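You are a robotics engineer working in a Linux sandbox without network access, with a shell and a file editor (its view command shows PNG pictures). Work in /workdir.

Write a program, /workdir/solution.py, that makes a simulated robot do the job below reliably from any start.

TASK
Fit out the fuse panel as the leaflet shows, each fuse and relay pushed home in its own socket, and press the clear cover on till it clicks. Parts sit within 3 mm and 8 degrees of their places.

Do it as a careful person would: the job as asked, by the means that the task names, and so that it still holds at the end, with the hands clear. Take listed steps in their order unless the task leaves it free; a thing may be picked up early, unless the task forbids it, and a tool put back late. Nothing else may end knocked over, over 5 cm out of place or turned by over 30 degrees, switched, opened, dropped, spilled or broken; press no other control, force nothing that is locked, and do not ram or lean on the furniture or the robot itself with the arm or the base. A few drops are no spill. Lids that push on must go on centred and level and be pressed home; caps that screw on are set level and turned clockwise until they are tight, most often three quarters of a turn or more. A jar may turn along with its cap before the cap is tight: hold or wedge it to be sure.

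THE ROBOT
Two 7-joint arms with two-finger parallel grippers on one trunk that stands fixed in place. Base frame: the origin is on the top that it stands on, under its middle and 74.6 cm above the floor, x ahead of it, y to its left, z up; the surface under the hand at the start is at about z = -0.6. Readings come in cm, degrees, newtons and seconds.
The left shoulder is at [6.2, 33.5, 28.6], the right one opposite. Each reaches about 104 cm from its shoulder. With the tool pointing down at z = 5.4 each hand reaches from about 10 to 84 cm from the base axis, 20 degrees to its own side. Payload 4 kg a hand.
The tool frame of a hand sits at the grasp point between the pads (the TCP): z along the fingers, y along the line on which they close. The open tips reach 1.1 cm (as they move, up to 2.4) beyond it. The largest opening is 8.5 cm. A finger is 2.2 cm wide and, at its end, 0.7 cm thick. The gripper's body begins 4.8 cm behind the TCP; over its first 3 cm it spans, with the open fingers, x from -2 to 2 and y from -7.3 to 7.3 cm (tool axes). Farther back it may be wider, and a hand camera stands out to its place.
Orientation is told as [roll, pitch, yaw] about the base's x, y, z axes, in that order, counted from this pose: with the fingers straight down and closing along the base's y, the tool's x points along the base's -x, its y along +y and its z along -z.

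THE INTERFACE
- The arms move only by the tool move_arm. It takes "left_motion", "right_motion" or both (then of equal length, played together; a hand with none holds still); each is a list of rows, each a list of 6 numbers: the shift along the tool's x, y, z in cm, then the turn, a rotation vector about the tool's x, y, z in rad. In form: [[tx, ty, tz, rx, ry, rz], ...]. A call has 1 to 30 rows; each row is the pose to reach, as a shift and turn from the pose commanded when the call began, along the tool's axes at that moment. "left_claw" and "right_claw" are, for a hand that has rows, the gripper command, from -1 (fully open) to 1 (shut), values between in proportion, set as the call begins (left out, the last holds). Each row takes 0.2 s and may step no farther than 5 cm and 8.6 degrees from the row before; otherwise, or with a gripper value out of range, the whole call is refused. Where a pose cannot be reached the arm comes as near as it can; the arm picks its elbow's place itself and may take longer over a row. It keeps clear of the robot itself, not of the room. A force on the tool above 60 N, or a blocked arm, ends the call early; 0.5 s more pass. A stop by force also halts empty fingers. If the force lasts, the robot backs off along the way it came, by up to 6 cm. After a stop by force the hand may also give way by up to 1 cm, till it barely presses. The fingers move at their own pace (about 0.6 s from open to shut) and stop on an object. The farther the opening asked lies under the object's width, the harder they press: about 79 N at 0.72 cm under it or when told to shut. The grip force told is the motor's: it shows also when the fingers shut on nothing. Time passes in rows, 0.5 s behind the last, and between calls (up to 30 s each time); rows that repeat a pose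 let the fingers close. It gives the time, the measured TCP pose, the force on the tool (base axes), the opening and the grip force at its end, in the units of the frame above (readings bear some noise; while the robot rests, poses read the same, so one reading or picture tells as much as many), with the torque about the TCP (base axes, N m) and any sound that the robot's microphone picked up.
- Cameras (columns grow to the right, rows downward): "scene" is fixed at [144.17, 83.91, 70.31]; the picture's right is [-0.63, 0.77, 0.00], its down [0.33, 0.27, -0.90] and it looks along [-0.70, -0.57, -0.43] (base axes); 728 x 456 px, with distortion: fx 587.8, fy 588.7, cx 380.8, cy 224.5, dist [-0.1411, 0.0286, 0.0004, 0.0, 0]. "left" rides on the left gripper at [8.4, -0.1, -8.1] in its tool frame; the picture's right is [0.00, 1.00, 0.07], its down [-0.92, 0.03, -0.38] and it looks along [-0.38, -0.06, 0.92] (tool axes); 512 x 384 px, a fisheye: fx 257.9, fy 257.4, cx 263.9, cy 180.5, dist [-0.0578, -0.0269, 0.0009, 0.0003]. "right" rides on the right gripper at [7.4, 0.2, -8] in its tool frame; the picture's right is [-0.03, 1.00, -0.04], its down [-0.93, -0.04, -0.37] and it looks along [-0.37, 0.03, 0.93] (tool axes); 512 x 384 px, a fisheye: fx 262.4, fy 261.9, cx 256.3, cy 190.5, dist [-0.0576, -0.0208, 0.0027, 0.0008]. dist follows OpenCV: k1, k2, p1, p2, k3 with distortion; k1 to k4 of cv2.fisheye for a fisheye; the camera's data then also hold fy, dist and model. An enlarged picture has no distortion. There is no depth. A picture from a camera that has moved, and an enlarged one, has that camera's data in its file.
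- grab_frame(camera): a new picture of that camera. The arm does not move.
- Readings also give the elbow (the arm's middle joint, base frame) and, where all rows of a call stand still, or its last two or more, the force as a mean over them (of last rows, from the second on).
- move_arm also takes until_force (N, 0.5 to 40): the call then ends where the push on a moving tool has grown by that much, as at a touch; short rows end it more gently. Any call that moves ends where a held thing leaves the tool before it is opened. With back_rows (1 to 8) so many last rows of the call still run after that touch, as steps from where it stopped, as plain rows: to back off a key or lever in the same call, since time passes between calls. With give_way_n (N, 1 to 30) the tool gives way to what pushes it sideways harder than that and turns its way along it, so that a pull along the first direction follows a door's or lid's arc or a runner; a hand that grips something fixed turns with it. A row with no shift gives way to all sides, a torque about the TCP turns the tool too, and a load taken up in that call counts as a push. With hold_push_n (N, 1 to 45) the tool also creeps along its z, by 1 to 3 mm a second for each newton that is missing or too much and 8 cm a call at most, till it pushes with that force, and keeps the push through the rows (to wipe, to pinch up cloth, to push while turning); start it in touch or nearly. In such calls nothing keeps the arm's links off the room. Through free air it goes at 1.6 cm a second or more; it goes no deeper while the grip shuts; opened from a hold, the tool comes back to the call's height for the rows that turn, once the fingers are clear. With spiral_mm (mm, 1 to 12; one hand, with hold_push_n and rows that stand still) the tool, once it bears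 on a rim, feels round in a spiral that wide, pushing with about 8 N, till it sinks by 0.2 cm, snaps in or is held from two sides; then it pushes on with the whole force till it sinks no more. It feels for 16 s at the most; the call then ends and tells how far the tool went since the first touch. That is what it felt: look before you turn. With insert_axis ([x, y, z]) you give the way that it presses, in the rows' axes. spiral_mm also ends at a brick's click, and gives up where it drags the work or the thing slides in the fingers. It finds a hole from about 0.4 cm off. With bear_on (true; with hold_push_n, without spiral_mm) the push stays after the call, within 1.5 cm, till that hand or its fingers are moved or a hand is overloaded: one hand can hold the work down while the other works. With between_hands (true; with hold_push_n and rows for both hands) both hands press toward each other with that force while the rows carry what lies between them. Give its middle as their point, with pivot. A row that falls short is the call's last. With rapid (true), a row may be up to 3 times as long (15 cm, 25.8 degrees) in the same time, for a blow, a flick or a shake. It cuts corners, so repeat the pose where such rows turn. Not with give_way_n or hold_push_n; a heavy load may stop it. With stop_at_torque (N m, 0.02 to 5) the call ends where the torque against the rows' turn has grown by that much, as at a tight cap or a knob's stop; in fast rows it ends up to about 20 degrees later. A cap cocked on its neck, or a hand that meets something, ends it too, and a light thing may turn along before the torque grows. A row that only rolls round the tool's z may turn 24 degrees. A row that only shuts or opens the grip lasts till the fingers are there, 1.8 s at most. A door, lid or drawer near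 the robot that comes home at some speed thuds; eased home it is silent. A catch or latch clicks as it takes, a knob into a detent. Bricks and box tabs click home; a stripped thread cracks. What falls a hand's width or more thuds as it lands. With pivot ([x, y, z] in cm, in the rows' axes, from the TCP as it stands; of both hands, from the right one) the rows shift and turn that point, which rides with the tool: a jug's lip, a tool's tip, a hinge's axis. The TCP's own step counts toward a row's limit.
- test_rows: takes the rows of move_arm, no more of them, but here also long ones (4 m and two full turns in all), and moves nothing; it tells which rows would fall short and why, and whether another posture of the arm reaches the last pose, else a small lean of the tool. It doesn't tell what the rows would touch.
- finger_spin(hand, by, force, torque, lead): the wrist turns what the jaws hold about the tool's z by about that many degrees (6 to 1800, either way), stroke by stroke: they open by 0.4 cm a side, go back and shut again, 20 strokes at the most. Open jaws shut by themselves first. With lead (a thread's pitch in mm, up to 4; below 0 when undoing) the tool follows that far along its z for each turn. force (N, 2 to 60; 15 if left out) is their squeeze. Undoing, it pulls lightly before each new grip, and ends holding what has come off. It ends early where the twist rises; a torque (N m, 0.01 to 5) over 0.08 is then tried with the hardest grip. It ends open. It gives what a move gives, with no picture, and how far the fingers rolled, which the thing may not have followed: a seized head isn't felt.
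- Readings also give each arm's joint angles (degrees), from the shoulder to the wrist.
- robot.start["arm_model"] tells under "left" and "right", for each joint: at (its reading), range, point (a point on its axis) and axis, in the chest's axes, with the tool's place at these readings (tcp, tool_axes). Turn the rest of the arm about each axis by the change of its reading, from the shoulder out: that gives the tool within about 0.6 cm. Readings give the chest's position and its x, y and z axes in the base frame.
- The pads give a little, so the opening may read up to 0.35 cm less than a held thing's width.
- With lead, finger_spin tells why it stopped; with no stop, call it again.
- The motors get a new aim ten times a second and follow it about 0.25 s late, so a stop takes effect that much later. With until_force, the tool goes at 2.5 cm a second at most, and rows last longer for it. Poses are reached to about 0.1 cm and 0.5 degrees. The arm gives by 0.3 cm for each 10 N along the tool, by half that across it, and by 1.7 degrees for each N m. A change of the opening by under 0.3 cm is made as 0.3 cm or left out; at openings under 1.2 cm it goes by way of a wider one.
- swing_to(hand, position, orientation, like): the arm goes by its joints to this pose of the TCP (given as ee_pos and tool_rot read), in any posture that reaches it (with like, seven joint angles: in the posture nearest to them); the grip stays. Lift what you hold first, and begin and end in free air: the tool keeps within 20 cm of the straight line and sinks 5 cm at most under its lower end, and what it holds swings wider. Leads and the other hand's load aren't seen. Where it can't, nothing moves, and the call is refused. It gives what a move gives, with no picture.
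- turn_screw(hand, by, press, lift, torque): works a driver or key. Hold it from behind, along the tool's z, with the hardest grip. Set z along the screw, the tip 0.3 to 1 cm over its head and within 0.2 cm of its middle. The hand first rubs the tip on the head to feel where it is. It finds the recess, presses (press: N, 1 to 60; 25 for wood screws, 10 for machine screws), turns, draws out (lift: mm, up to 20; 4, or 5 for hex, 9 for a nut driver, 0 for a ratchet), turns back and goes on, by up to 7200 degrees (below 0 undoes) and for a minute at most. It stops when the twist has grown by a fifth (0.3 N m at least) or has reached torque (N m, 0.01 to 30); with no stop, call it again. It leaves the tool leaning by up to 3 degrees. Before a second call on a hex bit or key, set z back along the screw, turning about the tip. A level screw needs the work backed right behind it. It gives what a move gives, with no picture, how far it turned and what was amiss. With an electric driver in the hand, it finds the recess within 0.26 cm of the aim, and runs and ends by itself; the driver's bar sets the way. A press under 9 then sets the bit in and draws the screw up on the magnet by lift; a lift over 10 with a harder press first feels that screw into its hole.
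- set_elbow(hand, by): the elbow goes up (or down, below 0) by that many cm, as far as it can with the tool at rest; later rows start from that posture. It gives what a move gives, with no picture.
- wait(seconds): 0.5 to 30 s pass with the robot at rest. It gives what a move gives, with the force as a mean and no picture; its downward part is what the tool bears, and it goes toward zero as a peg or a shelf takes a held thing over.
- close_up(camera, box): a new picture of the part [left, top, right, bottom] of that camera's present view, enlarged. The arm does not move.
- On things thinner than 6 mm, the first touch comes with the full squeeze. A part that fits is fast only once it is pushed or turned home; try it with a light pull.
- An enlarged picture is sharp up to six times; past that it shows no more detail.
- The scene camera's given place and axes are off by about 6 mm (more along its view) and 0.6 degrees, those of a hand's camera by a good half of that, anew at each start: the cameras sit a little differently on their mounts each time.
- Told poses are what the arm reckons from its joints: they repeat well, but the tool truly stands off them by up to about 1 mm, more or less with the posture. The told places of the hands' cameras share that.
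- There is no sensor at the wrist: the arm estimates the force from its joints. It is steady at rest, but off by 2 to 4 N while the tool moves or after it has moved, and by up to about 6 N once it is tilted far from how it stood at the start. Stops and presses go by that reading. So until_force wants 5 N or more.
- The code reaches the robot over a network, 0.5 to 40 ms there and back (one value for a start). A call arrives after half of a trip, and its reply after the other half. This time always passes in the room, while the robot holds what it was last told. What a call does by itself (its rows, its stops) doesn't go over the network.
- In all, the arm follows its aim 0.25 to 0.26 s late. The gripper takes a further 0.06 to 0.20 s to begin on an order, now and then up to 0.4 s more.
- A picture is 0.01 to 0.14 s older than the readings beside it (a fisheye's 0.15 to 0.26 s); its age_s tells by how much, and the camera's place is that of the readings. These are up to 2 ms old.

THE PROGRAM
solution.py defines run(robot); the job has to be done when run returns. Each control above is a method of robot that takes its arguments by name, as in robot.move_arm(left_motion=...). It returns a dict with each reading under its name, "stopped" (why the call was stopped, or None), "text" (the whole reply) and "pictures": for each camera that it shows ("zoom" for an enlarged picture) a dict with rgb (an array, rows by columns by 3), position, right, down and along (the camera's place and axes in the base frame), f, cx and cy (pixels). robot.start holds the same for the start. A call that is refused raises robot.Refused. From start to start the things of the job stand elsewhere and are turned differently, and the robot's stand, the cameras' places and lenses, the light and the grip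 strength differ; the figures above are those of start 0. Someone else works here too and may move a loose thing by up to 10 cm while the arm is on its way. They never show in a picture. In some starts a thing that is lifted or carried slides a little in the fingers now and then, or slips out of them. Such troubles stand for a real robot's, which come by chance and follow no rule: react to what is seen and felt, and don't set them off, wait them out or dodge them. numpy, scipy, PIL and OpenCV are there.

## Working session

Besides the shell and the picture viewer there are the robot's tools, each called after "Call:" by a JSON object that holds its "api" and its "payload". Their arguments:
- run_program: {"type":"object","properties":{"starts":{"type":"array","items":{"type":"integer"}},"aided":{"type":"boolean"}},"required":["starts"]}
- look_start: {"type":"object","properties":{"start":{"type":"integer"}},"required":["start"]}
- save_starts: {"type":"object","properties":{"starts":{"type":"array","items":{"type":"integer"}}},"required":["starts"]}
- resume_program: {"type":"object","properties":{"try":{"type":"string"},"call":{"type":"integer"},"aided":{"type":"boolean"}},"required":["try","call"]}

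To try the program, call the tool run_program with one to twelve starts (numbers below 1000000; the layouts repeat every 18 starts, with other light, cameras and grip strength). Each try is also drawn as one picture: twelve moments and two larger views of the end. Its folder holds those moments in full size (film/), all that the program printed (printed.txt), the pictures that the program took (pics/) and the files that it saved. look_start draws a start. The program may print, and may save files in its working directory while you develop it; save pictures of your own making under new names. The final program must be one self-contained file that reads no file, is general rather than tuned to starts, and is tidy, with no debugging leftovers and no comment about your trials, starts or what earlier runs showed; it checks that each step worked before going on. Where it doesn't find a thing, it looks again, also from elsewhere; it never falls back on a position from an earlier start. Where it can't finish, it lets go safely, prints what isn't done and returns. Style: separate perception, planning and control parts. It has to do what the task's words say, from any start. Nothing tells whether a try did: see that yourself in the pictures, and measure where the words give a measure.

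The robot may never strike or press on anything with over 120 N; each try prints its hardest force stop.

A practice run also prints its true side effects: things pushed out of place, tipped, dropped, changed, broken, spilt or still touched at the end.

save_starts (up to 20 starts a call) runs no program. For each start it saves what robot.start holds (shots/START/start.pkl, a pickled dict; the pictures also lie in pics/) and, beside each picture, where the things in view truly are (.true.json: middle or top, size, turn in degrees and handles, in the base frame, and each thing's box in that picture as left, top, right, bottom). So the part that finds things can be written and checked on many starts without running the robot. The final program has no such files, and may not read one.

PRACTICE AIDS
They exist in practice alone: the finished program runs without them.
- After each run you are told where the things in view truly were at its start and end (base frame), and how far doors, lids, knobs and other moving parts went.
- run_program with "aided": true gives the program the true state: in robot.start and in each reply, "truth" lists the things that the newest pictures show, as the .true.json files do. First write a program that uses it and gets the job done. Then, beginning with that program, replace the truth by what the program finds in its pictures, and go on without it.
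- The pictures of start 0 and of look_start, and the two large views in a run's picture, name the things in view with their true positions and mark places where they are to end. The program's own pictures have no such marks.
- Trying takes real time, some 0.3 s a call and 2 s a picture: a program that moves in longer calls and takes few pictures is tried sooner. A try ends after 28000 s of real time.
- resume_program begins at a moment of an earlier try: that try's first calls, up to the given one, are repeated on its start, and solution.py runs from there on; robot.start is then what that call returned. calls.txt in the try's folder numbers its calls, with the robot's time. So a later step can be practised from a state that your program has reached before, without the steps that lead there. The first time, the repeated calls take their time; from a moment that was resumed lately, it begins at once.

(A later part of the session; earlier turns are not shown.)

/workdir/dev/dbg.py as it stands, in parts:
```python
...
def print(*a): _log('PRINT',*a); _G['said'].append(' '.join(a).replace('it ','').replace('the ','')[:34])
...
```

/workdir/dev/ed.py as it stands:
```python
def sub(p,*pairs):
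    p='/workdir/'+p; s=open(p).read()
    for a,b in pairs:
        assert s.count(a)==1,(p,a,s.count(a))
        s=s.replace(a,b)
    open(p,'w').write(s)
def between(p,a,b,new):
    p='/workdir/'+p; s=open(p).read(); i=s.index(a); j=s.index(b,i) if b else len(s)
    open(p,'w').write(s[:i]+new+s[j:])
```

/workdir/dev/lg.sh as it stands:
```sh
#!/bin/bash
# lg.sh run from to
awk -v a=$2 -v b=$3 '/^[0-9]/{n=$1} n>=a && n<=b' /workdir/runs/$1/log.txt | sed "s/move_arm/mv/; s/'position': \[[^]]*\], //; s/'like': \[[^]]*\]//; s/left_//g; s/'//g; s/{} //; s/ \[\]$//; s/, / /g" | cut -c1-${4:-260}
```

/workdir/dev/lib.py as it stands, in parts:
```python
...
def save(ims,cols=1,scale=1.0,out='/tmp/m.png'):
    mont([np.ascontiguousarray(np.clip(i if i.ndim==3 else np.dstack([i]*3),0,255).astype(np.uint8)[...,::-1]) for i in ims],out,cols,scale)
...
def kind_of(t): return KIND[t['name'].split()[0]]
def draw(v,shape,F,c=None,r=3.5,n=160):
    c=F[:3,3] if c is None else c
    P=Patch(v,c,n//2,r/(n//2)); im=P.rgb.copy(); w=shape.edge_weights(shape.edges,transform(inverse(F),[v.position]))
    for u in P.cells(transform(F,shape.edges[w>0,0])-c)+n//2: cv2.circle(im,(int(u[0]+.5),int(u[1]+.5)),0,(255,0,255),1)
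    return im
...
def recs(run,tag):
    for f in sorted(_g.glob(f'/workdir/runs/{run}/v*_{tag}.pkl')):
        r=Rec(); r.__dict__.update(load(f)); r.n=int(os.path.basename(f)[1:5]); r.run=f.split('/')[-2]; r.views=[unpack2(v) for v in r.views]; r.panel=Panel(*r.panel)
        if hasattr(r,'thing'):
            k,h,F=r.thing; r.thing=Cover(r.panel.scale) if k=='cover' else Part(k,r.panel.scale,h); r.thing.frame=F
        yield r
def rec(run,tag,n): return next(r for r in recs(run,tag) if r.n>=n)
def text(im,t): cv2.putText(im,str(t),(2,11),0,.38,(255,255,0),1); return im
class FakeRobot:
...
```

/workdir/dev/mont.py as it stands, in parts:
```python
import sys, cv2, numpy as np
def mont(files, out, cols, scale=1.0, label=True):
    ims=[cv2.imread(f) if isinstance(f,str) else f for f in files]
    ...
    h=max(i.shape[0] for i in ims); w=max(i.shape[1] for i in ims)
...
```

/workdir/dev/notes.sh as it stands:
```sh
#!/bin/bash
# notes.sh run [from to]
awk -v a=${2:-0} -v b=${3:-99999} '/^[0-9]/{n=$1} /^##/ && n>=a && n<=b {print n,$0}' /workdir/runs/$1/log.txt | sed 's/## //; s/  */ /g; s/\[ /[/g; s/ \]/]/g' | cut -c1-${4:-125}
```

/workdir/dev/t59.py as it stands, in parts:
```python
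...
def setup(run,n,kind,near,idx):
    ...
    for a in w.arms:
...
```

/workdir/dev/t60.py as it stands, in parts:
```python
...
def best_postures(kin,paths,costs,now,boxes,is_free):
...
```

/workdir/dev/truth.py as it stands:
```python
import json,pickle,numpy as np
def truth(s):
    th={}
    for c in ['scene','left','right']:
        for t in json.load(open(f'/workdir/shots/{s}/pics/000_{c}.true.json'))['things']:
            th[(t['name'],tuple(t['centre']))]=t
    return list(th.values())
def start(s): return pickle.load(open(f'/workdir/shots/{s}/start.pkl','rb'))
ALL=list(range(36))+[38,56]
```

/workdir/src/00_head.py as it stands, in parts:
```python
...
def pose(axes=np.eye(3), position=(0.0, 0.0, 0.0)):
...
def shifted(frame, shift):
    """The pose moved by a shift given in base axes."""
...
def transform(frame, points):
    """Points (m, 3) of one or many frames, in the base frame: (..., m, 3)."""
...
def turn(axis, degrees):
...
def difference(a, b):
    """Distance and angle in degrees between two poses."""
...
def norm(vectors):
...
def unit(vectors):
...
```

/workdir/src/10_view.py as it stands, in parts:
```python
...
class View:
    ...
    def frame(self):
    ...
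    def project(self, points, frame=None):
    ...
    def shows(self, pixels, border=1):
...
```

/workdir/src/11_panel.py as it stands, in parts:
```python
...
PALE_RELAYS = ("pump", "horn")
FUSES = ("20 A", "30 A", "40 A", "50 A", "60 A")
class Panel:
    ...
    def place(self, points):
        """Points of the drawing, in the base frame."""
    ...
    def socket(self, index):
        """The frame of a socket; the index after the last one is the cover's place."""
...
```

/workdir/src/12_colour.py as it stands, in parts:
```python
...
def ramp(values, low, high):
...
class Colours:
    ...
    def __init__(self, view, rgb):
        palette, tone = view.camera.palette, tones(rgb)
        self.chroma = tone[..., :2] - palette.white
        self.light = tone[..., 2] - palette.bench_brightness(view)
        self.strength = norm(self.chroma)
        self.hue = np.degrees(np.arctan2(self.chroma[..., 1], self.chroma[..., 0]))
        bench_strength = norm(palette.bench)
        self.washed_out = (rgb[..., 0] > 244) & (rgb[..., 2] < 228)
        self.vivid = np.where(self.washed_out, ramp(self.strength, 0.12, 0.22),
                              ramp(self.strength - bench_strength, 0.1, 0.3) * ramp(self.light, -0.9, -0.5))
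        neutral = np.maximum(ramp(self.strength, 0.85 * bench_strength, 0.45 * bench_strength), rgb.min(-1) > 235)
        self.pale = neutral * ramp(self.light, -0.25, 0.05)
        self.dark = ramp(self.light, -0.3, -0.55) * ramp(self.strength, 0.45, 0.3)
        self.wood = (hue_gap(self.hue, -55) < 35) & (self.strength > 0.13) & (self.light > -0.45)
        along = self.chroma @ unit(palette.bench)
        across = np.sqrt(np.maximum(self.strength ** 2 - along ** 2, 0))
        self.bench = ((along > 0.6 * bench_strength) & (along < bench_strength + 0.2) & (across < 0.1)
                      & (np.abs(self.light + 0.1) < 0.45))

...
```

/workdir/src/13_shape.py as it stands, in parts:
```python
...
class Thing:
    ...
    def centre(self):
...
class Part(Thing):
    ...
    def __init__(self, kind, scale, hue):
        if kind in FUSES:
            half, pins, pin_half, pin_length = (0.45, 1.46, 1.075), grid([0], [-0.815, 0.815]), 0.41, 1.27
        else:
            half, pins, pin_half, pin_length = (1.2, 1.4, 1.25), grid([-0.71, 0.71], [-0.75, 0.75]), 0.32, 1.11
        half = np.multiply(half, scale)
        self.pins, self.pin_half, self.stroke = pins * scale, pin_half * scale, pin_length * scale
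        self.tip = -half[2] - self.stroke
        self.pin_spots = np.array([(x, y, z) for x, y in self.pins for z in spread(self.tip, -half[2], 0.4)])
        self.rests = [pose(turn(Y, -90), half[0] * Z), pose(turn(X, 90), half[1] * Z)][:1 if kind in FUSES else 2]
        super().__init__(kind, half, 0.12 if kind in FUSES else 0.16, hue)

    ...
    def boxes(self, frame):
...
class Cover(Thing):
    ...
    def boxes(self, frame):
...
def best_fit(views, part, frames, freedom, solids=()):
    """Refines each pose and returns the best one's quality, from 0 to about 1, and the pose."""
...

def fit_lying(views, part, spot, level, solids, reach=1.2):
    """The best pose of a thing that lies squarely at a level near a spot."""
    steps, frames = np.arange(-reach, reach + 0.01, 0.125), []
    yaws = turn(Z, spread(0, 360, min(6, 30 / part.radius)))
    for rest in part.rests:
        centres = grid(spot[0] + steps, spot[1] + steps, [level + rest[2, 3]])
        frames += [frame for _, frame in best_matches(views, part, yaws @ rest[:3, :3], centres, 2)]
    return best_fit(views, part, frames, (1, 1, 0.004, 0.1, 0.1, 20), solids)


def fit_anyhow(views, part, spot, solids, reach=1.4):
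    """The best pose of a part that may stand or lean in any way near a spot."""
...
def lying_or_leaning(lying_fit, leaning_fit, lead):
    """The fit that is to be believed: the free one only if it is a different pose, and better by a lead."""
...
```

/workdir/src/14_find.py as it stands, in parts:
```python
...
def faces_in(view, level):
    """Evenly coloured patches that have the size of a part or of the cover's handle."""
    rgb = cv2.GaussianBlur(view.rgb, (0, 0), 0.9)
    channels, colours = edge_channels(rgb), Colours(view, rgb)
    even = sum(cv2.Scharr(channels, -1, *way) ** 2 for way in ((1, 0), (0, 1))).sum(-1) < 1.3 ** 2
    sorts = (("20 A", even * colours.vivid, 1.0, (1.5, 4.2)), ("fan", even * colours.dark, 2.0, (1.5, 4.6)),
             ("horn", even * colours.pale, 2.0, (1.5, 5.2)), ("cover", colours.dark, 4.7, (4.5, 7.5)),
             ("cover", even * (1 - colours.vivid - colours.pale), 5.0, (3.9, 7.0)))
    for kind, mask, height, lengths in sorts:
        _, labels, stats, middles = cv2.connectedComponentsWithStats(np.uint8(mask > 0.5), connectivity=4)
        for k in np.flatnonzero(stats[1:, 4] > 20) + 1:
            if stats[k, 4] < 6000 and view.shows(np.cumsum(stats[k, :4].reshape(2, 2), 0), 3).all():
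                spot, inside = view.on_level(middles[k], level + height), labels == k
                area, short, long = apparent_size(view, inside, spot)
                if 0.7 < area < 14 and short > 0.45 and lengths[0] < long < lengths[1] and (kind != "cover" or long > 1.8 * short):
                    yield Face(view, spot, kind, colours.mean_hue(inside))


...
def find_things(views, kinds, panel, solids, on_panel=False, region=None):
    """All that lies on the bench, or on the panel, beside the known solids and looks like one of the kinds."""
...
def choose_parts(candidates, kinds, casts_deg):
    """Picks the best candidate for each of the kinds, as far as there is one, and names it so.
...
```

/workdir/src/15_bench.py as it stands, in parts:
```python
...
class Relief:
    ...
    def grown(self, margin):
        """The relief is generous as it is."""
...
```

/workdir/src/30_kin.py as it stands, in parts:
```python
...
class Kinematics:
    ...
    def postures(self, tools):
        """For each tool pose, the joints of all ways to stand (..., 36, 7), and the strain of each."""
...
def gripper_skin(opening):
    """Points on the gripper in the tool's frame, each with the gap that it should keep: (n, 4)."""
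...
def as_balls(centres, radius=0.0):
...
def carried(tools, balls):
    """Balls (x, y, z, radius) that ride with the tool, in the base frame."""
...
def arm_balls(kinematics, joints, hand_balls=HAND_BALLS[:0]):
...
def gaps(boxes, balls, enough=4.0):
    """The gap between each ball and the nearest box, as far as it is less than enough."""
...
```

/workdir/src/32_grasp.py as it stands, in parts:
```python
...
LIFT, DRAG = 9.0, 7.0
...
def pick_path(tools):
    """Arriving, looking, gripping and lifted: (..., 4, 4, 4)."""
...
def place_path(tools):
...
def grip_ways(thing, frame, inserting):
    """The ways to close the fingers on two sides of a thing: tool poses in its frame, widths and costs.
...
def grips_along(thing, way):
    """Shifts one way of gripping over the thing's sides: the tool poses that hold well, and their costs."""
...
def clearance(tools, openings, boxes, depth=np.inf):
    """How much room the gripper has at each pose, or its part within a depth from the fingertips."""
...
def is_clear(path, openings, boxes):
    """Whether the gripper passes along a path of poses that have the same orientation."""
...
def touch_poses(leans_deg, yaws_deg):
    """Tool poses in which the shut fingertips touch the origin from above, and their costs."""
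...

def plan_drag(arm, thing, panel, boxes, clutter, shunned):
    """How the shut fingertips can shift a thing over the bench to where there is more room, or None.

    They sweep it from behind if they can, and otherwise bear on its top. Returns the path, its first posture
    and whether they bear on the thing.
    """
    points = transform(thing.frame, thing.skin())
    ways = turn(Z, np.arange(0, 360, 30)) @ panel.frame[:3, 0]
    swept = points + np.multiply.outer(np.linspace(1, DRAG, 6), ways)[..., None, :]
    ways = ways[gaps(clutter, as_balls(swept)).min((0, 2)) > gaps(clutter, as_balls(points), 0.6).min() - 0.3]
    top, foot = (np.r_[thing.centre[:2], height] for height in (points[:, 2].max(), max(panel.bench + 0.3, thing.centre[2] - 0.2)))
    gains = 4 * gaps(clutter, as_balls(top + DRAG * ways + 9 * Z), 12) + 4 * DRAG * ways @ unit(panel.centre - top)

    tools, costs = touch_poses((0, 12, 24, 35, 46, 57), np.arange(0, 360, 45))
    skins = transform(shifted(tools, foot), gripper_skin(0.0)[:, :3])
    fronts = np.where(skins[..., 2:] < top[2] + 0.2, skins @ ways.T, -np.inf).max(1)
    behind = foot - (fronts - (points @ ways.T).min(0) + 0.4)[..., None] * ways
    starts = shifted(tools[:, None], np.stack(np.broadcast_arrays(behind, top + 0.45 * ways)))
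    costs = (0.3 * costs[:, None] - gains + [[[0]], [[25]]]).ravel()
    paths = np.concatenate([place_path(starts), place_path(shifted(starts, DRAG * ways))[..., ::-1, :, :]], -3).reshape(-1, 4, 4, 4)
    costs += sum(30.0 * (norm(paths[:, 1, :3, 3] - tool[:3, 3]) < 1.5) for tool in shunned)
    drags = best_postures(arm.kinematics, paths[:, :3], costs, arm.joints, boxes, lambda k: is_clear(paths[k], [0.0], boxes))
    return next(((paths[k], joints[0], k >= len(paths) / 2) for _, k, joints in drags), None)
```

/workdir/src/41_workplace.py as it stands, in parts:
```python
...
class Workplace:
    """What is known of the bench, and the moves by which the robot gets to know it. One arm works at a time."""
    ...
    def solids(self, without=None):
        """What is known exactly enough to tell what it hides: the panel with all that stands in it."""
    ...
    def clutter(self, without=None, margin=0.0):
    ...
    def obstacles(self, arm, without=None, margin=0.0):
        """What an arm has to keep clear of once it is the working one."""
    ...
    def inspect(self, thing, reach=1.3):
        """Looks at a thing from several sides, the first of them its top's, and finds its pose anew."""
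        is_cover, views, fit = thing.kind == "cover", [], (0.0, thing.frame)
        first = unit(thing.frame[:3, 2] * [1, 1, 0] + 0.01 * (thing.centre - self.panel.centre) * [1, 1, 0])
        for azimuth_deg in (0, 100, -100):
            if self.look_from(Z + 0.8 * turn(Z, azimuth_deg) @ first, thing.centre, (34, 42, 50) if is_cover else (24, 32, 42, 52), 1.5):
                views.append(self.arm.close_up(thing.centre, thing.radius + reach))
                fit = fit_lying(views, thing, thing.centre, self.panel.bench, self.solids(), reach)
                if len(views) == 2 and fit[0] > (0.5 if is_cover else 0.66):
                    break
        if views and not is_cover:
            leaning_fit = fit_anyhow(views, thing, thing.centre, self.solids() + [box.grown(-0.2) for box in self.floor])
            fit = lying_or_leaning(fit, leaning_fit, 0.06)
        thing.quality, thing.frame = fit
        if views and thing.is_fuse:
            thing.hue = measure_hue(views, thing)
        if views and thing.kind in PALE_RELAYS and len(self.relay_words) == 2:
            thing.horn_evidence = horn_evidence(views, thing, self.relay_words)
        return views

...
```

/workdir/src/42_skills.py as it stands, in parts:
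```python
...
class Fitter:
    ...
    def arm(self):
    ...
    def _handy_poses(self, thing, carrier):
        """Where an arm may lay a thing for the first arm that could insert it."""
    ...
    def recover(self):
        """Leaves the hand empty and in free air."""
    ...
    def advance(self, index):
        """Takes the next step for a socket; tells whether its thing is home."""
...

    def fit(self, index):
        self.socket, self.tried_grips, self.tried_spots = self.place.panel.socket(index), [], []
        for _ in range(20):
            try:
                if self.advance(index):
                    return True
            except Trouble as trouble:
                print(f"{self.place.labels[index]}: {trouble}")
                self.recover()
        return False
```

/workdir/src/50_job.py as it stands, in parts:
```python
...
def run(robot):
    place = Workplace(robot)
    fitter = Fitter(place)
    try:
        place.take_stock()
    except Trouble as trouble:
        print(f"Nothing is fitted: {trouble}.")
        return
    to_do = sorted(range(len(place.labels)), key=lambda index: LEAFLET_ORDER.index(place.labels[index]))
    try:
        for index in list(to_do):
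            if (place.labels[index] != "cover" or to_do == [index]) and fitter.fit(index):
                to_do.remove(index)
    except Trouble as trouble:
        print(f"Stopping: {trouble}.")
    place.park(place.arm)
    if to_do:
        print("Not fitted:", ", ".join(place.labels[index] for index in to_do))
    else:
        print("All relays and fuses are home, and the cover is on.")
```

```bash
cd /workdir && dev/notes.sh 025_start33 100 260 | grep "plan\|inspect" | head; cat > dev/t66.py <<'E'
exec(open('/workdir/dev/t59.py').read().split("w,f,t=setup")[0])
for n in (110,208):
  w,f,t=setup('025_start15',n,'fan',(78,-30),13); print(t.centre,t.frame[:3,0],t.frame[:3,2])
  a=w.arms[1]; B=w.obstacles(a,t,.15); print(a.side,len(f._handy_poses(t,a)))
  for sk in (0,15,-15,28,-28):
    skew=pose(turn(t.frame[2,:3],sk)); F=t.frame@skew; ways,widths,wc=grip_ways(t,F,False)
    J,S=a.kinematics.postures(pick_path(F@ways)); ok=np.flatnonzero(np.isfinite(S.max(1)).any(1)); best=(-9,)
    for k in ok:
        span=np.ptp(t.skin()@(skew@ways[k])[:3,1]); G,C=grips_along(t,ways[k]); G=G[::3]
        if not len(G): continue
        c=clearance(F@G,[widths[k],span+.6],B[:]); i=c.argmax()
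        if c[i]>best[0]:
            skin=np.vstack([gripper_skin(round(o,1)) for o in (widths[k],span+.6)]); j=gaps(B,carried(F@G[i],skin),1.).argmin()
            best=(c[i].round(2),(F@G[i])[:3,2],skin[j],transform(F@G[i],skin[j:j+1,:3])[0],is_clear(pick_path(F@G[i]),[widths[k],span+.6],B))
    print(sk,len(ways),len(ok),*best)
E
python dev/t66.py
```

```text
107 plan pump [60.9 19.4 0.2] left insert y tilt 50 skew 0 cost 20
153 plan fan [78.5 -30.6 0.2] NONE
180 inspect fan q0.74 2 [79. -23.9 0.3] vs fan d[0.03 0.04 -0.02] tilt 90/90 0.0
180 plan fan [79. -23.9 0.3] right relocate z tilt 10 skew 0 cost 16
196 plan fan [68.1 7.2 0.3] left insert y tilt 55 skew 0 cost 18
245 plan fan [68.3 -7.7 0.2] left relocate y tilt 10 skew 0 cost 5
258 plan fan [68.7 19. 0.3] left insert y tilt 50 skew 0 cost 20
[ 78.359 -30.65    0.312] [0. 0. 1.] [ 0.037  0.999 -0.   ]
right 28
0 84 20 0.07 [ 0.087 -0.003 -0.996] [-1.1   -2.43   2.292  0.06 ] [ 79.219 -28.795  -0.687] False
15 84 34 0.07 [ 0.085  0.019 -0.996] [-1.1   -2.43   2.292  0.06 ] [ 78.709 -28.635  -0.687] True
-15 84 38 -0.21 [ 0.083 -0.026 -0.996] [ -5.2   1.7 -12.2   0.6] [ 73.361 -31.457  13.184] False
28 84 40 0.07 [ 0.078  0.038 -0.996] [-1.1   -2.43   2.292  0.06 ] [ 78.247 -28.608  -0.687] True
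-28 84 40 -0.17 [ 0.075 -0.044 -0.996] [ -5.2    1.7  -10.25   0.6 ] [ 73.454 -30.397  11.242] False
[ 78.572 -28.311   0.343] [-0.046 -0.999  0.021] [-0.    -0.021 -1.   ]
right 28
0 84 20 0.57 [ 0.087 -0.024 -0.996] [-5.2  1.7 -8.3  0.6] [ 74.146 -29.587  11.147] True
15 84 20 0.78 [ 0.09  -0.001 -0.996] [-5.2    0.567 -9.275  0.6  ] [ 74.297 -29.581  12.094] True
-15 84 38 0.87 [ 0.077 -0.046 -0.996] [-5.2  1.7 -8.3  0.6] [ 72.594 -27.952  11.582] True
28 84 40 0.69 [ 0.088  0.019 -0.996] [-5.2 -1.7 -8.3  0.6] [ 73.789 -28.448  11.286] True
-28 84 40 1.0 [ 0.065 -0.062 -0.996] [  0.    0.  -10.5   4.8] [ 79.236 -28.379  13.968] True
```

```bash
cd /workdir && cat > dev/t66.py <<'E'
exec(open('/workdir/dev/t59.py').read().split("w,f,t=setup")[0])
np.set_printoptions(precision=2)
for n in (208,110):
  w,f,t=setup('025_start15',n,'fan',(78,-30),13); print(t.centre,t.frame[:3,0],t.frame[:3,2])
  a=w.arms[1]; B=w.obstacles(a,t,.15)
  for sk in (28,40):
    skew=pose(turn(t.frame[2,:3],sk)); F=t.frame@skew; ways,widths,wc=grip_ways(t,F,False)
    J,S=a.kinematics.postures(pick_path(F@ways)); ok=np.flatnonzero(np.isfinite(S.max(1)).any(1))
    for k in ok:
        if (F@ways[k])[1,2]>-.3: continue
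        W=np.flatnonzero(np.isfinite(S[k].max(0))); gap=gaps(B,arm_balls(a.kinematics,J[k][:,W])).min((0,2)).max()
        span=np.ptp(t.skin()@(skew@ways[k])[:3,1]); G,C=grips_along(t,ways[k]); G=G[::3]
        c=clearance(F@G,[widths[k],span+.6],B[:]); i=c.argmax()
        skin=np.vstack([gripper_skin(round(o,1)) for o in (widths[k],span+.6)]); j=gaps(B,carried(F@G[i],skin),1.).argmin()
        print(sk,gap.round(1),c[i].round(2),(F@G[i])[:3,2],skin[j],transform(F@G[i],skin[j:j+1,:3])[0],is_clear(pick_path(F@G[i]),[widths[k],span+.6],B))
E
python dev/t66.py | head -40
```

```text
[ 78.57 -28.31   0.34] [-0.05 -1.    0.02] [-0.   -0.02 -1.  ]
28 4.0 -0.6 [ 0.16 -0.33 -0.93] [-1.4   4.45 -2.21  0.3 ] [ 72.52 -25.94   3.71] False
28 4.0 -0.6 [ 0.19 -0.4  -0.9 ] [-1.4   4.45 -2.21  0.3 ] [ 72.42 -25.72   3.2 ] False
28 4.0 -0.6 [ 0.22 -0.47 -0.86] [-1.4   4.45 -2.94  0.3 ] [ 72.18 -25.22   3.29] False
28 4.0 -0.6 [ 0.25 -0.53 -0.81] [-1.4   4.45 -2.21  0.3 ] [ 72.26 -25.38   2.24] False
28 4.0 -0.6 [ 0.28 -0.59 -0.75] [-1.4   3.68 -2.21  0.3 ] [ 72.92 -24.96   2.01] False
28 4.0 -0.6 [ 0.31 -0.65 -0.69] [-1.4   3.68 -2.21  0.3 ] [ 72.86 -24.83   1.82] False
28 4.0 -0.6 [ 0.33 -0.7  -0.63] [-1.4   3.68 -2.21  0.3 ] [ 72.84 -24.79   1.28] False
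28 4.0 -0.6 [ 0.36 -0.75 -0.56] [-1.4   3.68 -2.21  0.3 ] [ 72.74 -24.59   1.14] False
28 3.5 -0.6 [ 0.38 -0.79 -0.48] [-1.4   3.68 -2.21  0.3 ] [ 72.74 -24.59   1.51] False
28 2.1 -0.6 [ 0.39 -0.83 -0.4 ] [-1.4   3.68 -2.94  0.3 ] [ 72.97 -25.08   1.82] False
28 4.0 -0.6 [ 0.16 -0.33 -0.93] [-1.95 -6.62 -7.66  0.3 ] [ 72.45 -30.88  11.49] False
28 4.0 -0.6 [ 0.19 -0.4  -0.9 ] [-1.95 -6.62 -7.66  0.3 ] [ 72.04 -30.01  11.41] False
28 4.0 -0.6 [ 0.22 -0.47 -0.86] [-1.95 -6.62 -6.32  0.3 ] [ 71.93 -29.78  10.08] False
28 4.0 -0.6 [ 0.25 -0.53 -0.81] [-1.95 -6.62 -4.98  0.3 ] [ 71.94 -29.8    8.74] False
40 4.0 -0.6 [ 0.27 -0.35 -0.9 ] [-1.4   3.68 -2.94  0.3 ] [ 72.44 -26.34   3.86] False
40 4.0 -0.6 [ 0.31 -0.41 -0.86] [-1.4   2.9  -2.94  0.3 ] [ 72.91 -25.68   3.3 ] False
40 4.0 -0.6 [ 0.36 -0.47 -0.81] [-1.4   2.9  -2.94  0.3 ] [ 72.76 -25.48   2.82] False
40 4.0 -0.6 [ 0.4  -0.52 -0.75] [-1.4   2.9  -2.94  0.3 ] [ 72.67 -25.36   2.56] False
40 4.0 -0.6 [ 0.44 -0.57 -0.69] [-1.4   2.9  -2.94  0.3 ] [ 72.56 -25.21   2.33] False
40 4.0 -0.6 [ 0.47 -0.62 -0.63] [-1.4   2.9  -2.94  0.3 ] [ 72.5  -25.14   1.74] False
40 4.0 -0.6 [ 0.5  -0.66 -0.56] [-1.4   2.9  -2.94  0.3 ] [ 72.35 -24.94   1.54] False
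40 3.5 -0.6 [ 0.53 -0.7  -0.48] [-1.4   2.9  -2.94  0.3 ] [ 72.39 -25.     1.34] False
40 2.1 -0.6 [ 0.56 -0.73 -0.4 ] [-1.4   2.9  -2.94  0.3 ] [ 72.66 -25.34   1.44] False
40 4.0 -0.6 [ 0.27 -0.35 -0.9 ] [-1.95 -6.62 -9.    0.3 ] [ 72.18 -30.86  12.61] False
40 4.0 -0.6 [ 0.31 -0.41 -0.86] [-1.95 -6.62 -7.66  0.3 ] [ 71.96 -30.58  11.23] False
40 4.0 -0.6 [ 0.36 -0.47 -0.81] [-1.95 -6.62 -6.32  0.3 ] [ 71.91 -30.51   9.82] False
[ 78.36 -30.65   0.31] [0. 0. 1.] [ 0.04  1.   -0.  ]
28 4.0 -0.6 [ 0.25 -0.52 -0.82] [-1.95 -5.22 -7.66  0.3 ] [ 72.42 -30.35  10.93] False
28 3.9 -0.6 [ 0.22 -0.45 -0.87] [-1.95 -5.22 -9.    0.3 ] [ 72.53 -30.58  12.33] False
28 3.2 -0.6 [ 0.18 -0.38 -0.91] [-1.95 -6.62 -9.    0.3 ] [ 71.7  -32.11  12.6 ] False
28 2.6 -0.6 [ 0.15 -0.31 -0.94] [-1.95 -6.62 -9.    0.3 ] [ 72.17 -33.07  12.7 ] False
28 2.4 -0.6 [ 0.4  -0.82 -0.42] [-1.4   3.68 -2.94  0.3 ] [ 72.32 -26.62   1.03] False
28 3.8 -0.6 [ 0.38 -0.78 -0.5 ] [-1.4   2.9  -2.94  0.3 ] [ 72.93 -26.09   1.28] False
28 4.0 -0.6 [ 0.36 -0.74 -0.57] [-1.4   2.9  -2.94  0.3 ] [ 72.94 -26.12   1.65] False
28 4.0 -0.6 [ 0.33 -0.69 -0.64] [-1.4   3.68 -2.94  0.3 ] [ 72.29 -26.55   1.97] False
28 4.0 -0.6 [ 0.31 -0.64 -0.71] [-1.4   3.68 -2.94  0.3 ] [ 72.34 -26.66   2.28] False
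28 4.0 -0.6 [ 0.28 -0.58 -0.77] [-1.4   3.68 -2.94  0.3 ] [ 72.45 -26.89   2.75] False
28 4.0 -0.6 [ 0.25 -0.52 -0.82] [-1.4   3.68 -2.94  0.3 ] [ 72.52 -27.03   3.02] False
28 3.9 -0.6 [ 0.22 -0.45 -0.87] [-1.4   3.68 -2.94  0.3 ] [ 72.64 -27.28   3.48] False
```

```bash
cd /workdir && cat > dev/e.py <<'E'
from ed import *
between('src/32_grasp.py','def plan_drag(',None,'''def drag_touches(points, bench, tools, ways):
    """Yields places (tools, ways, 3) for the fingertips to shift a thing from, best first, and whether they bear on it.

    They are low behind it, high behind it, and on its top.
    """
    middle, top = points.mean(0), points[:, 2].max()
    for height in (max(bench + 0.3, middle[2] - 0.2), max(bench + 0.3, top - 0.6)):
        foot = np.r_[middle[:2], height]
        skins = transform(shifted(tools, foot), gripper_skin(0.0)[:, :3])
        fronts = np.where(skins[..., 2:] < top + 0.2, skins @ ways.T, -np.inf).max(1)
        yield foot - (fronts - (points[points[:, 2] > height - 0.3] @ ways.T).min(0) + 0.35)[..., None] * ways, False
    for ahead in (-0.5, 0.4):
        yield np.r_[points[points[:, 2] > top - 0.2, :2].mean(0), top] + ahead * ways, True


def plan_drag(arm, thing, panel, boxes, clutter, shunned):
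    """How the shut fingertips can shift a thing over the bench to where there is more room, or None.

    Returns the path, its first posture and whether they bear on the thing.
    """
    points = transform(thing.frame, thing.skin())
    ways = turn(Z, np.arange(0, 360, 30)) @ panel.frame[:3, 0]
    swept = points + np.multiply.outer(np.linspace(1, DRAG, 6), ways)[..., None, :]
    gains = 4 * gaps(clutter, as_balls(thing.centre + DRAG * ways + 10 * Z), 12) + 4 * DRAG * ways @ unit(panel.centre - thing.centre)
    gains[gaps(clutter, as_balls(swept)).min((0, 2)) < gaps(clutter, as_balls(points), 0.6).min() - 0.3] = -np.inf
    ways, gains = ways[gains > gains.max() - 30], gains[gains > gains.max() - 30]
    tools, costs = touch_poses((0, 12, 24, 35, 46, 57), np.arange(0, 360, 45))
    for (touches, bearing), aside in itertools.product(drag_touches(points, panel.bench, tools, ways), (0, 0.6, -0.6)):
        starts = shifted(tools[:, None], touches + aside * np.cross(Z, ways))
        paths = np.concatenate([place_path(starts), place_path(shifted(starts, DRAG * ways))[:, :, ::-1]], 2).reshape(-1, 4, 4, 4)

        def is_free(k):
            return all(difference(paths[k, 1], tool)[0] > 0.5 for tool in shunned) and is_clear(paths[k], [0.0], boxes)

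        for _, k, joints in best_postures(arm.kinematics, paths[:, :3], (0.3 * costs[:, None] - gains).ravel(), arm.joints, boxes, is_free):
            return paths[k], joints[0], bearing
    return None
''')
sub('src/12_colour.py',('''        neutral = np.maximum(ramp(self.strength, 0.85 * bench_strength, 0.45 * bench_strength), rgb.min(-1) > 235)
        self.pale = neutral * ramp(self.light, -0.25, 0.05)
''','''        along = self.chroma @ unit(palette.bench)
        self.grey = ramp(self.strength, 0.26, 0.17) * np.maximum(ramp(along / bench_strength, 0.75, 0.4), ramp(self.light, 0.3, 0.45))
        self.pale = np.maximum(self.grey, rgb.min(-1) > 235) * ramp(self.light, -0.25, 0.05)
'''),('''        along = self.chroma @ unit(palette.bench)
        across''','''        across'''))
sub('src/14_find.py',('''("fan", even * colours.dark, 2.0, (1.5, 4.6)),
             ("horn", even * colours.pale, 2.0, (1.5, 5.2)), ("cover", colours.dark, 4.7, (4.5, 7.5)),
             ("cover", even''','''("horn", even * colours.pale, 2.0, (1.5, 5.2)),
             ("fan", even * colours.dark, 2.0, (1.5, 4.6)), ("fan", even * (colours.grey - colours.pale), 2.0, (1.9, 4.0)),
             ("cover", colours.dark, 4.7, (4.5, 7.5)), ("cover", even'''))
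E
(cd dev && python e.py); cat > dev/t67.py <<'E'
exec(open('/workdir/dev/t59.py').read().split("w,f,t=setup")[0])
np.set_printoptions(precision=2)
for run,n,kind,near,idx in (('024_start15',172,'fan',(78,-30),13),('025_start15',110,'fan',(78,-30),13),('025_start15',208,'fan',(78,-30),13),('025_start33',110,'fan',(78,-30),13),('024_start24',467,'30 A',(67,49),2)):
    w,f,t=setup(run,n,kind,near,idx); print(run,t.centre)
    for a in w.arms:
        t0=time.time(); r=plan_drag(a,t,w.panel,w.obstacles(a,t),w.clutter(t),[]); print(' ',a.side,round(time.time()-t0,1),r and (r[0][1][:3,3],r[0][2][:3,3]-r[0][1][:3,3],r[0][1][:3,2],r[0][1][:3,0],r[2]))
E
python dev/t67.py | sed 's/array//g'
```

```text
024_start15 [ 78.37 -30.62   0.33]
  left 3.0 None
  right 7.3 (([ 79.25, -30.47,   4.12]), ([0.38, 6.99, 0.  ]), ([ 0.29, -0.5 , -0.82]), ([0.95, 0.08, 0.29]), True)
025_start15 [ 78.36 -30.65   0.31]
  left 3.1 None
  right 5.6 (([ 78.64, -30.46,   4.1 ]), ([0.38, 6.99, 0.  ]), ([ 0.29, -0.5 , -0.82]), ([0.95, 0.08, 0.29]), True)
025_start15 [ 78.57 -28.31   0.34]
  left 2.6 None
  right 1.7 (([ 79.86, -31.21,   3.18]), ([0.38, 6.99, 0.  ]), ([ 0.1 , -0.18, -0.98]), ([0.99, 0.01, 0.1 ]), False)
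025_start33 [ 78.47 -30.65   0.24]
  left 3.1 None
  right 7.4 (([ 79.36, -30.49,   4.03]), ([0.38, 6.99, 0.  ]), ([ 0.29, -0.5 , -0.82]), ([0.95, 0.08, 0.29]), True)
024_start24 [66.74 49.65 -0.14]
  left 9.0 (([67.2 , 49.48,  2.67]), ([-6.56,  2.45,  0.  ]), ([ 0.,  0., -1.]), ([-0.71, -0.71,  0.  ]), True)
  right 1.3 None
```

```bash
cd /workdir && cat > dev/e.py <<'E'
from ed import *
sub('src/13_shape.py',('''        self.rests = [pose(turn(Y, -90), half[0] * Z), pose(turn(X, 90), half[1] * Z)][:1 if kind in FUSES else 2]
''','''        flat, on_edge = pose(turn(Y, -90), half[0] * Z), pose(turn(X, 90), half[1] * Z)
        on_top, on_pins = pose(turn(X, 180), half[2] * Z), pose(position=-self.tip * Z)
        self.rests, self.odd_rests = ([flat], [on_edge, on_top]) if kind in FUSES else ([flat, on_edge], [on_top, on_pins])
'''),
('''def fit_lying(views, part, spot, level, solids, reach=1.2):
    """The best pose of a thing that lies squarely at a level near a spot."""''','''def fit_lying(views, part, spot, level, solids, reach=1.2, oddly=False):
    """The best pose of a thing that lies squarely at a level near a spot, on a usual or on an odd side."""'''),
('''    for rest in part.rests:
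        centres''','''    for rest in part.odd_rests if oddly else part.rests:
        centres'''))
sub('src/41_workplace.py',('''            leaning_fit = fit_anyhow(views, thing, thing.centre, self.solids() + [box.grown(-0.2) for box in self.floor])
            fit = lying_or_leaning(fit, leaning_fit, 0.06)
''','''            spot = fit[1][:3, 3] if fit[0] > 0.3 and reach > 2 else thing.centre
            odd_fits = (fit_lying(views, thing, thing.centre, self.panel.bench, self.solids(), reach, oddly=True),
                        fit_anyhow(views, thing, spot, self.solids() + [box.grown(-0.2) for box in self.floor]))
            fit = lying_or_leaning(fit, max(odd_fits, key=lambda odd_fit: odd_fit[0]), 0.06)
'''))
E
(cd dev && python e.py); cat > dev/t68.py <<'E'
exec(open('/workdir/dev/lib.py').read())
import random
F=sorted(_g.glob('runs/02[245]_start*/v*_inspect.pkl')); random.seed(1); n=0; worst=[]
for run in sorted({f.split('/')[1] for f in F}):
    for i,r in enumerate(recs(run,'inspect')):
        if r.thing.kind=='cover' or not r.views or not r.truth: continue
        t=min(r.truth,key=lambda t:norm(t['centre']-r.F[:3,3]))
        if norm(t['centre']-r.F[:3,3])>2.5 or i>25: continue
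        odd=abs(t['tilt']-90)>60
        if not odd and random.random()>.3: continue
        p=r.panel; a=fit_lying(r.views,r.thing,r.F[:3,3],p.bench,p.boxes(),2); b=fit_lying(r.views,r.thing,r.F[:3,3],p.bench,p.boxes(),2,True); n+=1
        if odd or b[0]>a[0]-.1: print(run,r.n,r.thing.kind,t['tilt'],round(a[0],2),round(b[0],2),b[1][2,:3].round())
print(n)
E
time python dev/t68.py
```

```text
022_start0 67 horn 0 0.29 0.66 [-0.  0.  1.]
022_start0 76 50 A 106 0.31 0.3 [0. 1. 0.]
022_start0 165 fan 170 0.32 0.51 [ 0. -0. -1.]
022_start0 385 fan 180 0.34 0.53 [ 0. -0. -1.]
022_start0 522 fan 180 0.35 0.53 [-0.  0. -1.]
022_start10 632 30 A 90 0.0 0.0 [0. 1. 0.]
022_start16 68 30 A 51 0.33 0.27 [-0.  0. -1.]
022_start3 980 40 A 0 0.0 0.0 [0. 1. 0.]
022_start3 997 40 A 0 0.0 0.0 [0. 1. 0.]
022_start3 1082 40 A 0 0.0 0.0 [0. 1. 0.]
022_start3 1129 40 A 0 0.0 0.0 [0. 1. 0.]
022_start8 71 30 A 90 0.43 0.39 [-0.  1.  0.]
022_start9 78 50 A 100 0.34 0.31 [-0.  1.  0.]
024_start0 68 pump 0 0.29 0.65 [-0.  0.  1.]
024_start15 66 30 A 102 0.34 0.29 [ 0.  1. -0.]
024_start15 75 20 A 0 0.28 0.33 [-0.  0. -1.]
024_start20 62 pump 68 0.4 0.31 [-0.  0.  1.]
024_start3 74 30 A 112 0.41 0.38 [0. 1. 0.]
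024_start5 68 60 A 114 0.4 0.3 [0. 1. 0.]
024_start9 63 20 A 49 0.28 0.34 [0. 1. 0.]
025_start15 67 30 A 102 0.32 0.29 [0. 1. 0.]
025_start15 76 20 A 0 0.27 0.33 [-0.  0. -1.]
025_start15 175 fan 180 0.43 0.52 [-0.  0. -1.]
025_start15 192 fan 180 0.33 0.49 [-0.  0. -1.]
025_start15 210 fan 180 0.37 0.51 [ 0.  0. -1.]
025_start15 246 fan 180 0.35 0.48 [ 0. -0. -1.]
025_start15 280 fan 179 0.37 0.55 [-0. -0. -1.]
025_start15 314 fan 180 0.35 0.55 [ 0. -0. -1.]
025_start15 348 fan 180 0.34 0.51 [-0.  0. -1.]
025_start15 383 fan 180 0.35 0.51 [-0. -0. -1.]
025_start15 417 fan 180 0.39 0.55 [-0.  0. -1.]
025_start15 452 fan 180 0.38 0.56 [-0. -0. -1.]
025_start15 486 fan 180 0.47 0.58 [ 0.  0. -1.]
025_start15 505 fan 180 0.48 0.57 [ 0.  0. -1.]
025_start15 522 fan 180 0.47 0.58 [-0. -0. -1.]
025_start26 69 30 A 90 0.4 0.36 [0. 1. 0.]
025_start33 75 20 A 0 0.25 0.32 [-0.  1.  0.]
025_start35 61 40 A 77 0.33 0.33 [-0.  1.  0.]
90
real	0m48.881s
user	0m48.347s
sys	0m0.164s
```

```bash
cd /workdir && cat > dev/e.py <<'E'
from ed import *
sub('src/41_workplace.py',('''            spot = fit[1][:3, 3] if fit[0] > 0.3 and reach > 2 else thing.centre
''',''),('fit_anyhow(views, thing, spot, self','fit_anyhow(views, thing, thing.centre, self'))
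between('src/42_skills.py','    def fit(self, index):',None,'''    def fit(self, index):
        """Works at a socket until its thing is home, or the same trouble keeps coming up."""
        self.socket, self.tried_grips, self.tried_spots = self.place.panel.socket(index), [], []
        troubles = collections.Counter()
        for _ in range(24):
            try:
                if self.advance(index):
                    return True
            except Trouble as trouble:
                print(f"{self.place.labels[index]}: {trouble}")
                self.recover()
                troubles[str(trouble)] += 1
                if troubles[str(trouble)] == 6:
                    break
        return False
''')
sub('src/50_job.py',('''        for index in list(to_do):
            if (place.labels[index] != "cover" or to_do == [index]) and fitter.fit(index):
''','''        for index in 2 * to_do:             # what is left over gets a second turn
            is_due = to_do == [index] if place.labels[index] == "cover" else index in to_do
            if is_due and fitter.fit(index):
'''))
E
(cd dev && python e.py); cat > dev/t69.py <<'E'
exec(open('/workdir/dev/lib.py').read())
for run in sorted(os.path.basename(r) for r in _g.glob('runs/'+sys.argv[2]))[int(sys.argv[1])::2]:
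    s=rec(run,'survey',0); n=int(run.split('start')[1]); p=s.panel; w=Workplace(FakeRobot(n if n in ALL else n%18)); t0=time.time()
    C=find_things(s.views,s.kinds,p,p.boxes()+w.stand[:1]); L=choose_parts(C,s.kinds,w.casts_deg); T=truth(n if n in ALL else n%18)
    near=lambda x,t:norm((t['centre']-x.centre)[:2])<1.6
    print(run,len(C),len(L),round(time.time()-t0),'miss',[(kind_of(t),t['tilt']) for t in T if not any(near(x,t) for x in C)],'false',[(x.kind,round(float(x.quality),2)) for x in C if x.kind!='cover' and x.quality>.5 and not any(near(x,t) for t in T)],'pale',[round(float(x.quality),2) for x in L if x.kind in PALE_RELAYS],'cov',[round(float(x.quality),2) for x in C if x.kind=='cover'],flush=True)
E
export OMP_NUM_THREADS=1; (python dev/t69.py 0 '02[45]_start*' > /tmp/a0 & python dev/t69.py 1 '02[45]_start*' > /tmp/a1; wait); cat /tmp/a0 /tmp/a1 | tr -d "'"
```

```text
024_start0 22 17 34 miss [] false [] pale [0.72, 0.69] cov [0.64, 0.44, 0.38]
024_start20 24 17 46 miss [] false [] pale [0.63, 0.6] cov [0.6]
024_start29 19 17 14 miss [] false [(fan, 0.5)] pale [0.73, 0.62] cov [0.74]
024_start30 23 17 19 miss [] false [] pale [0.73, 0.69] cov [0.73]
024_start5 23 17 38 miss [] false [] pale [0.7, 0.62] cov [0.76, 0.38]
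025_start15 22 17 38 miss [] false [] pale [0.73, 0.73] cov [0.76]
025_start21 21 17 39 miss [] false [] pale [0.63, 0.61] cov [0.67]
025_start26 20 17 27 miss [] false [] pale [0.72, 0.64] cov [0.73]
025_start30 19 17 28 miss [] false [(fan, 0.52), (fan, 0.52)] pale [0.74, 0.63] cov [0.73]
025_start32 21 17 25 miss [] false [] pale [0.72, 0.63] cov [0.64]
025_start34 18 17 34 miss [] false [] pale [0.7, 0.6] cov [0.69]
024_start15 22 17 31 miss [] false [] pale [0.74, 0.73] cov [0.77]
024_start24 25 17 37 miss [] false [] pale [0.74, 0.69] cov [0.67]
024_start3 20 17 19 miss [] false [] pale [0.7, 0.68] cov [0.67, 0.41]
024_start4 22 17 38 miss [] false [(fan, 0.57), (fan, 0.64), (fan, 0.5)] pale [0.63, 0.63] cov [0.72]
024_start9 23 17 44 miss [] false [] pale [0.72, 0.65] cov [0.65]
025_start19 25 17 52 miss [] false [(fan, 0.55)] pale [0.71, 0.63] cov [0.72]
025_start25 21 17 34 miss [] false [] pale [0.62, 0.6] cov [0.65]
025_start28 24 17 35 miss [] false [] pale [0.61, 0.59] cov [0.68, 0.42]
025_start31 22 17 26 miss [] false [(fan, 0.51)] pale [0.72, 0.64] cov [0.73]
025_start33 21 17 28 miss [] false [] pale [0.76, 0.74] cov [0.71]
025_start35 24 17 44 miss [] false [] pale [0.72, 0.69] cov [0.63]
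```

```bash
cd /workdir && cat > dev/t70.py <<'E'
exec(open('/workdir/dev/lib.py').read())
ims=[]
for run in ('024_start4','025_start19','025_start30','025_start31'):
    s=rec(run,'survey',0); n=int(run.split('start')[1]); p=s.panel; T=truth(n)
    for x in find_things(s.views,['fan'],p,p.boxes()):
        if x.quality>.46:
            V=[v for v in s.views if v.shows(v.project(x.centre),25)]; true=any(norm((t['centre']-x.centre)[:2])<1.6 for t in T)
            qa=best_fit(V,x,[x.frame],(.1,.1,.004,.1,.1,2),p.boxes())[0] if V else 0
            print(run,true,round(x.quality,2),x.centre.round(1),len(V),round(qa,2))
            if V and not true: ims.append(text(draw(V[0],x,x.frame,r=6),round(x.quality,2)))
save(ims,6)
E
python dev/t70.py
```

```text
024_start4 True 0.67 [39.5 36.6  1. ] 6 0.67
024_start4 False 0.46 [34.2 44.9  2.7] 3 0.46
024_start4 True 0.61 [44.5 45.6  1. ] 5 0.57
024_start4 False 0.57 [10.5 29.8  0.5] 2 0.25
024_start4 False 0.64 [49.4 58.2  3. ] 5 0.4
024_start4 False 0.5 [45.3 62.3  1.5] 5 0.2
025_start19 True 0.59 [30.9 31.2  0.3] 5 0.57
025_start19 True 0.69 [19.5 24.7  0.3] 4 0.67
025_start19 False 0.47 [31.9 42.9  2.8] 3 0.35
025_start19 False 0.55 [42.  24.8  0. ] 7 0.39
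025_start30 True 0.73 [23.2 49.6  0.1] 4 0.71
025_start30 False 0.52 [52.9 18.3  0.4] 4 0.41
025_start30 True 0.66 [43.1 51.6  0.1] 2 0.66
025_start30 False 0.52 [53.3 24.1  1.2] 3 0.38
025_start31 True 0.7 [37.9 25.8  0.3] 4 0.7
025_start31 True 0.74 [14.9 14.2  0.3] 4 0.75
025_start31 False 0.51 [10.  29.4  0.3] 3 0.44
```

View /tmp/m.png

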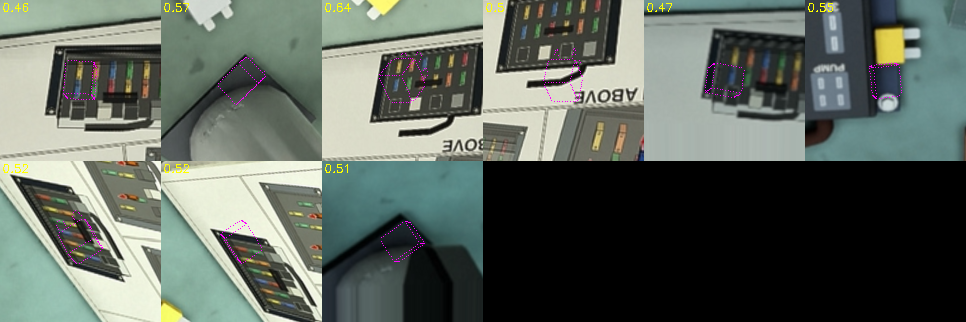

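```bash
cd /workdir && grep -n "stopped" runs/025_start32/log.txt | grep -v "changed by" | cut -c1-20; n=$(grep "stopped" runs/025_start32/log.txt | grep -v "changed by" | head -1 | cut -d' ' -f1); dev/lg.sh 025_start32 $((n-6)) $((n+4)) 170;  n=$(grep "stopped" runs/025_start32/log.txt | grep -v "changed by" | sed -n 2p | cut -d' ' -f1); dev/lg.sh 025_start32 $((n-3)) $((n+2)) 170; cat runs/025_*/log.txt | grep "^## press.*True" | awk '{print int($4/5)*5}' | sort -n | uniq -c | tr '\n' ';'
```

```text
185:254 t=440.0 move
196:263 t=457.1 move
316:381 t=601.6 move
248 t=435.4 mv left -> [54.5 -5.28 8.21] [-0.5 0.4 85.2] F[-2.3 -2.0 16.6] op 0.0 75.9 q[30 54 -17 64 16 63 47]
249 t=436.1 mv left -> [54.49 -5.26 8.2] [-0.7 0.5 85.2] F[-2.0 -1.9 20.4] op 0.0 75.9 q[30 54 -17 65 16 62 47]
250 t=436.8 mv left -> [54.5 -5.27 8.18] [-0.7 0.5 85.2] F[-2.4 -1.5 22.5] op 0.0 75.8 q[30 54 -17 65 16 62 47]
251 t=437.6 mv left -> [54.5 -5.28 8.15] [-0.8 0.6 85.2] F[-2.6 -1.1 25.5] op 0.0 75.8 q[30 54 -17 65 16 62 47]
252 t=438.3 mv left -> [54.47 -5.27 8.12] [-1.0 0.7 85.2] F[-2.3 -0.7 27.8] op 0.0 75.6 q[30 54 -17 65 16 62 47]
253 t=439.0 mv left -> [54.44 -5.25 8.1] [-1.2 0.7 85.2] F[-1.6 -1.0 29.9] op 0.0 75.5 q[30 54 -17 66 16 61 47]
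254 t=440.0 mv left -> [54.37 -5.24 7.7] [-1.4 0.7 85.3] F[-0.3 -0.3 0.7] op 0.0 68.5 q[30 54 -17 66 16 60 46] [heard: snap stopped in row 1 (left hand): the force on the
255 t=440.7 mv left -> [54.52 -5.32 7.73] [0.0 0.2 85.3] F[-0.3 1.0 0.9] op 0.0 67.6 q[30 55 -17 64 16 63 47]
## press -0.05 29.9 True
256 t=442.2 mv left -> [54.45 -5.26 16.67] [0.0 0.2 85.3] F[-1.0 -0.3 -1.5] op 0.0 67.8 q[30 50 -18 57 14 74 48]
## plan fan [71.  -8.3  1. ] left relocate y tilt 15 skew 0 cost 8
257 t=449.9 swing_to left -> [68.95 -7.67 14.32] [-0.1 14.8 163.6] F[-1.3 1.0 -1.7] op 0.0 68.0 q[35 60 1 40 4 66 -19]
258 t=451.4 mv left {claw: 0.08} -> [68.97 -7.67 10.35] [-0.1 14.9 163.6] F[-1.7 0.2 0.3] op 3.88 0.0 q[35 62 1 44 4 61 -20]
## look fan q0.72 dtip[-0.01  0.02 -0.  ] rot[-0.2 -0.  -0. ] vs fan d[0.03 0.03 0.06] tilt 90/90
260 t=452.4 mv left -> [69.84 -7.97 6.95] [-0.1 14.9 163.6] F[-1.9 -0.1 0.8] op 3.88 0.0 q[35 65 1 42 4 59 -20]
261 t=454.4 mv left {until_force: 10} -> [70.65 -8.26 3.57] [-0.1 14.9 163.6] F[-0.9 1.7 -1.3] op 3.88 0.1 q[35 69 1 40 4 57 -20]
262 t=455.3 mv left {claw: 0.46} -> [70.65 -8.27 3.59] [-0.1 14.9 163.6] F[-0.9 1.5 -1.1] op 2.59 19.2 q[35 69 1 40 4 57 -20]
263 t=457.1 mv left -> [70.66 -8.26 12.68] [-0.1 15.0 163.6] F[-1.3 -0.6 -0.9] op 2.27 0.0 q[35 64 1 33 4 68 -19] [heard: thud stopped in row 7 (left hand): the held thin
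## PRINT fan: it has slipped out of the fingers
265 t=459.1 mv left {claw: 0.08} -> [70.66 -8.27 12.66] [-0.1 14.9 163.6] F[-1.2 -1.0 -0.8] op 3.88 0.2 q[35 64 1 33 4 68 -19]
     16 10;     17 15;     47 20;     59 25;     42 30;      2 35;
```

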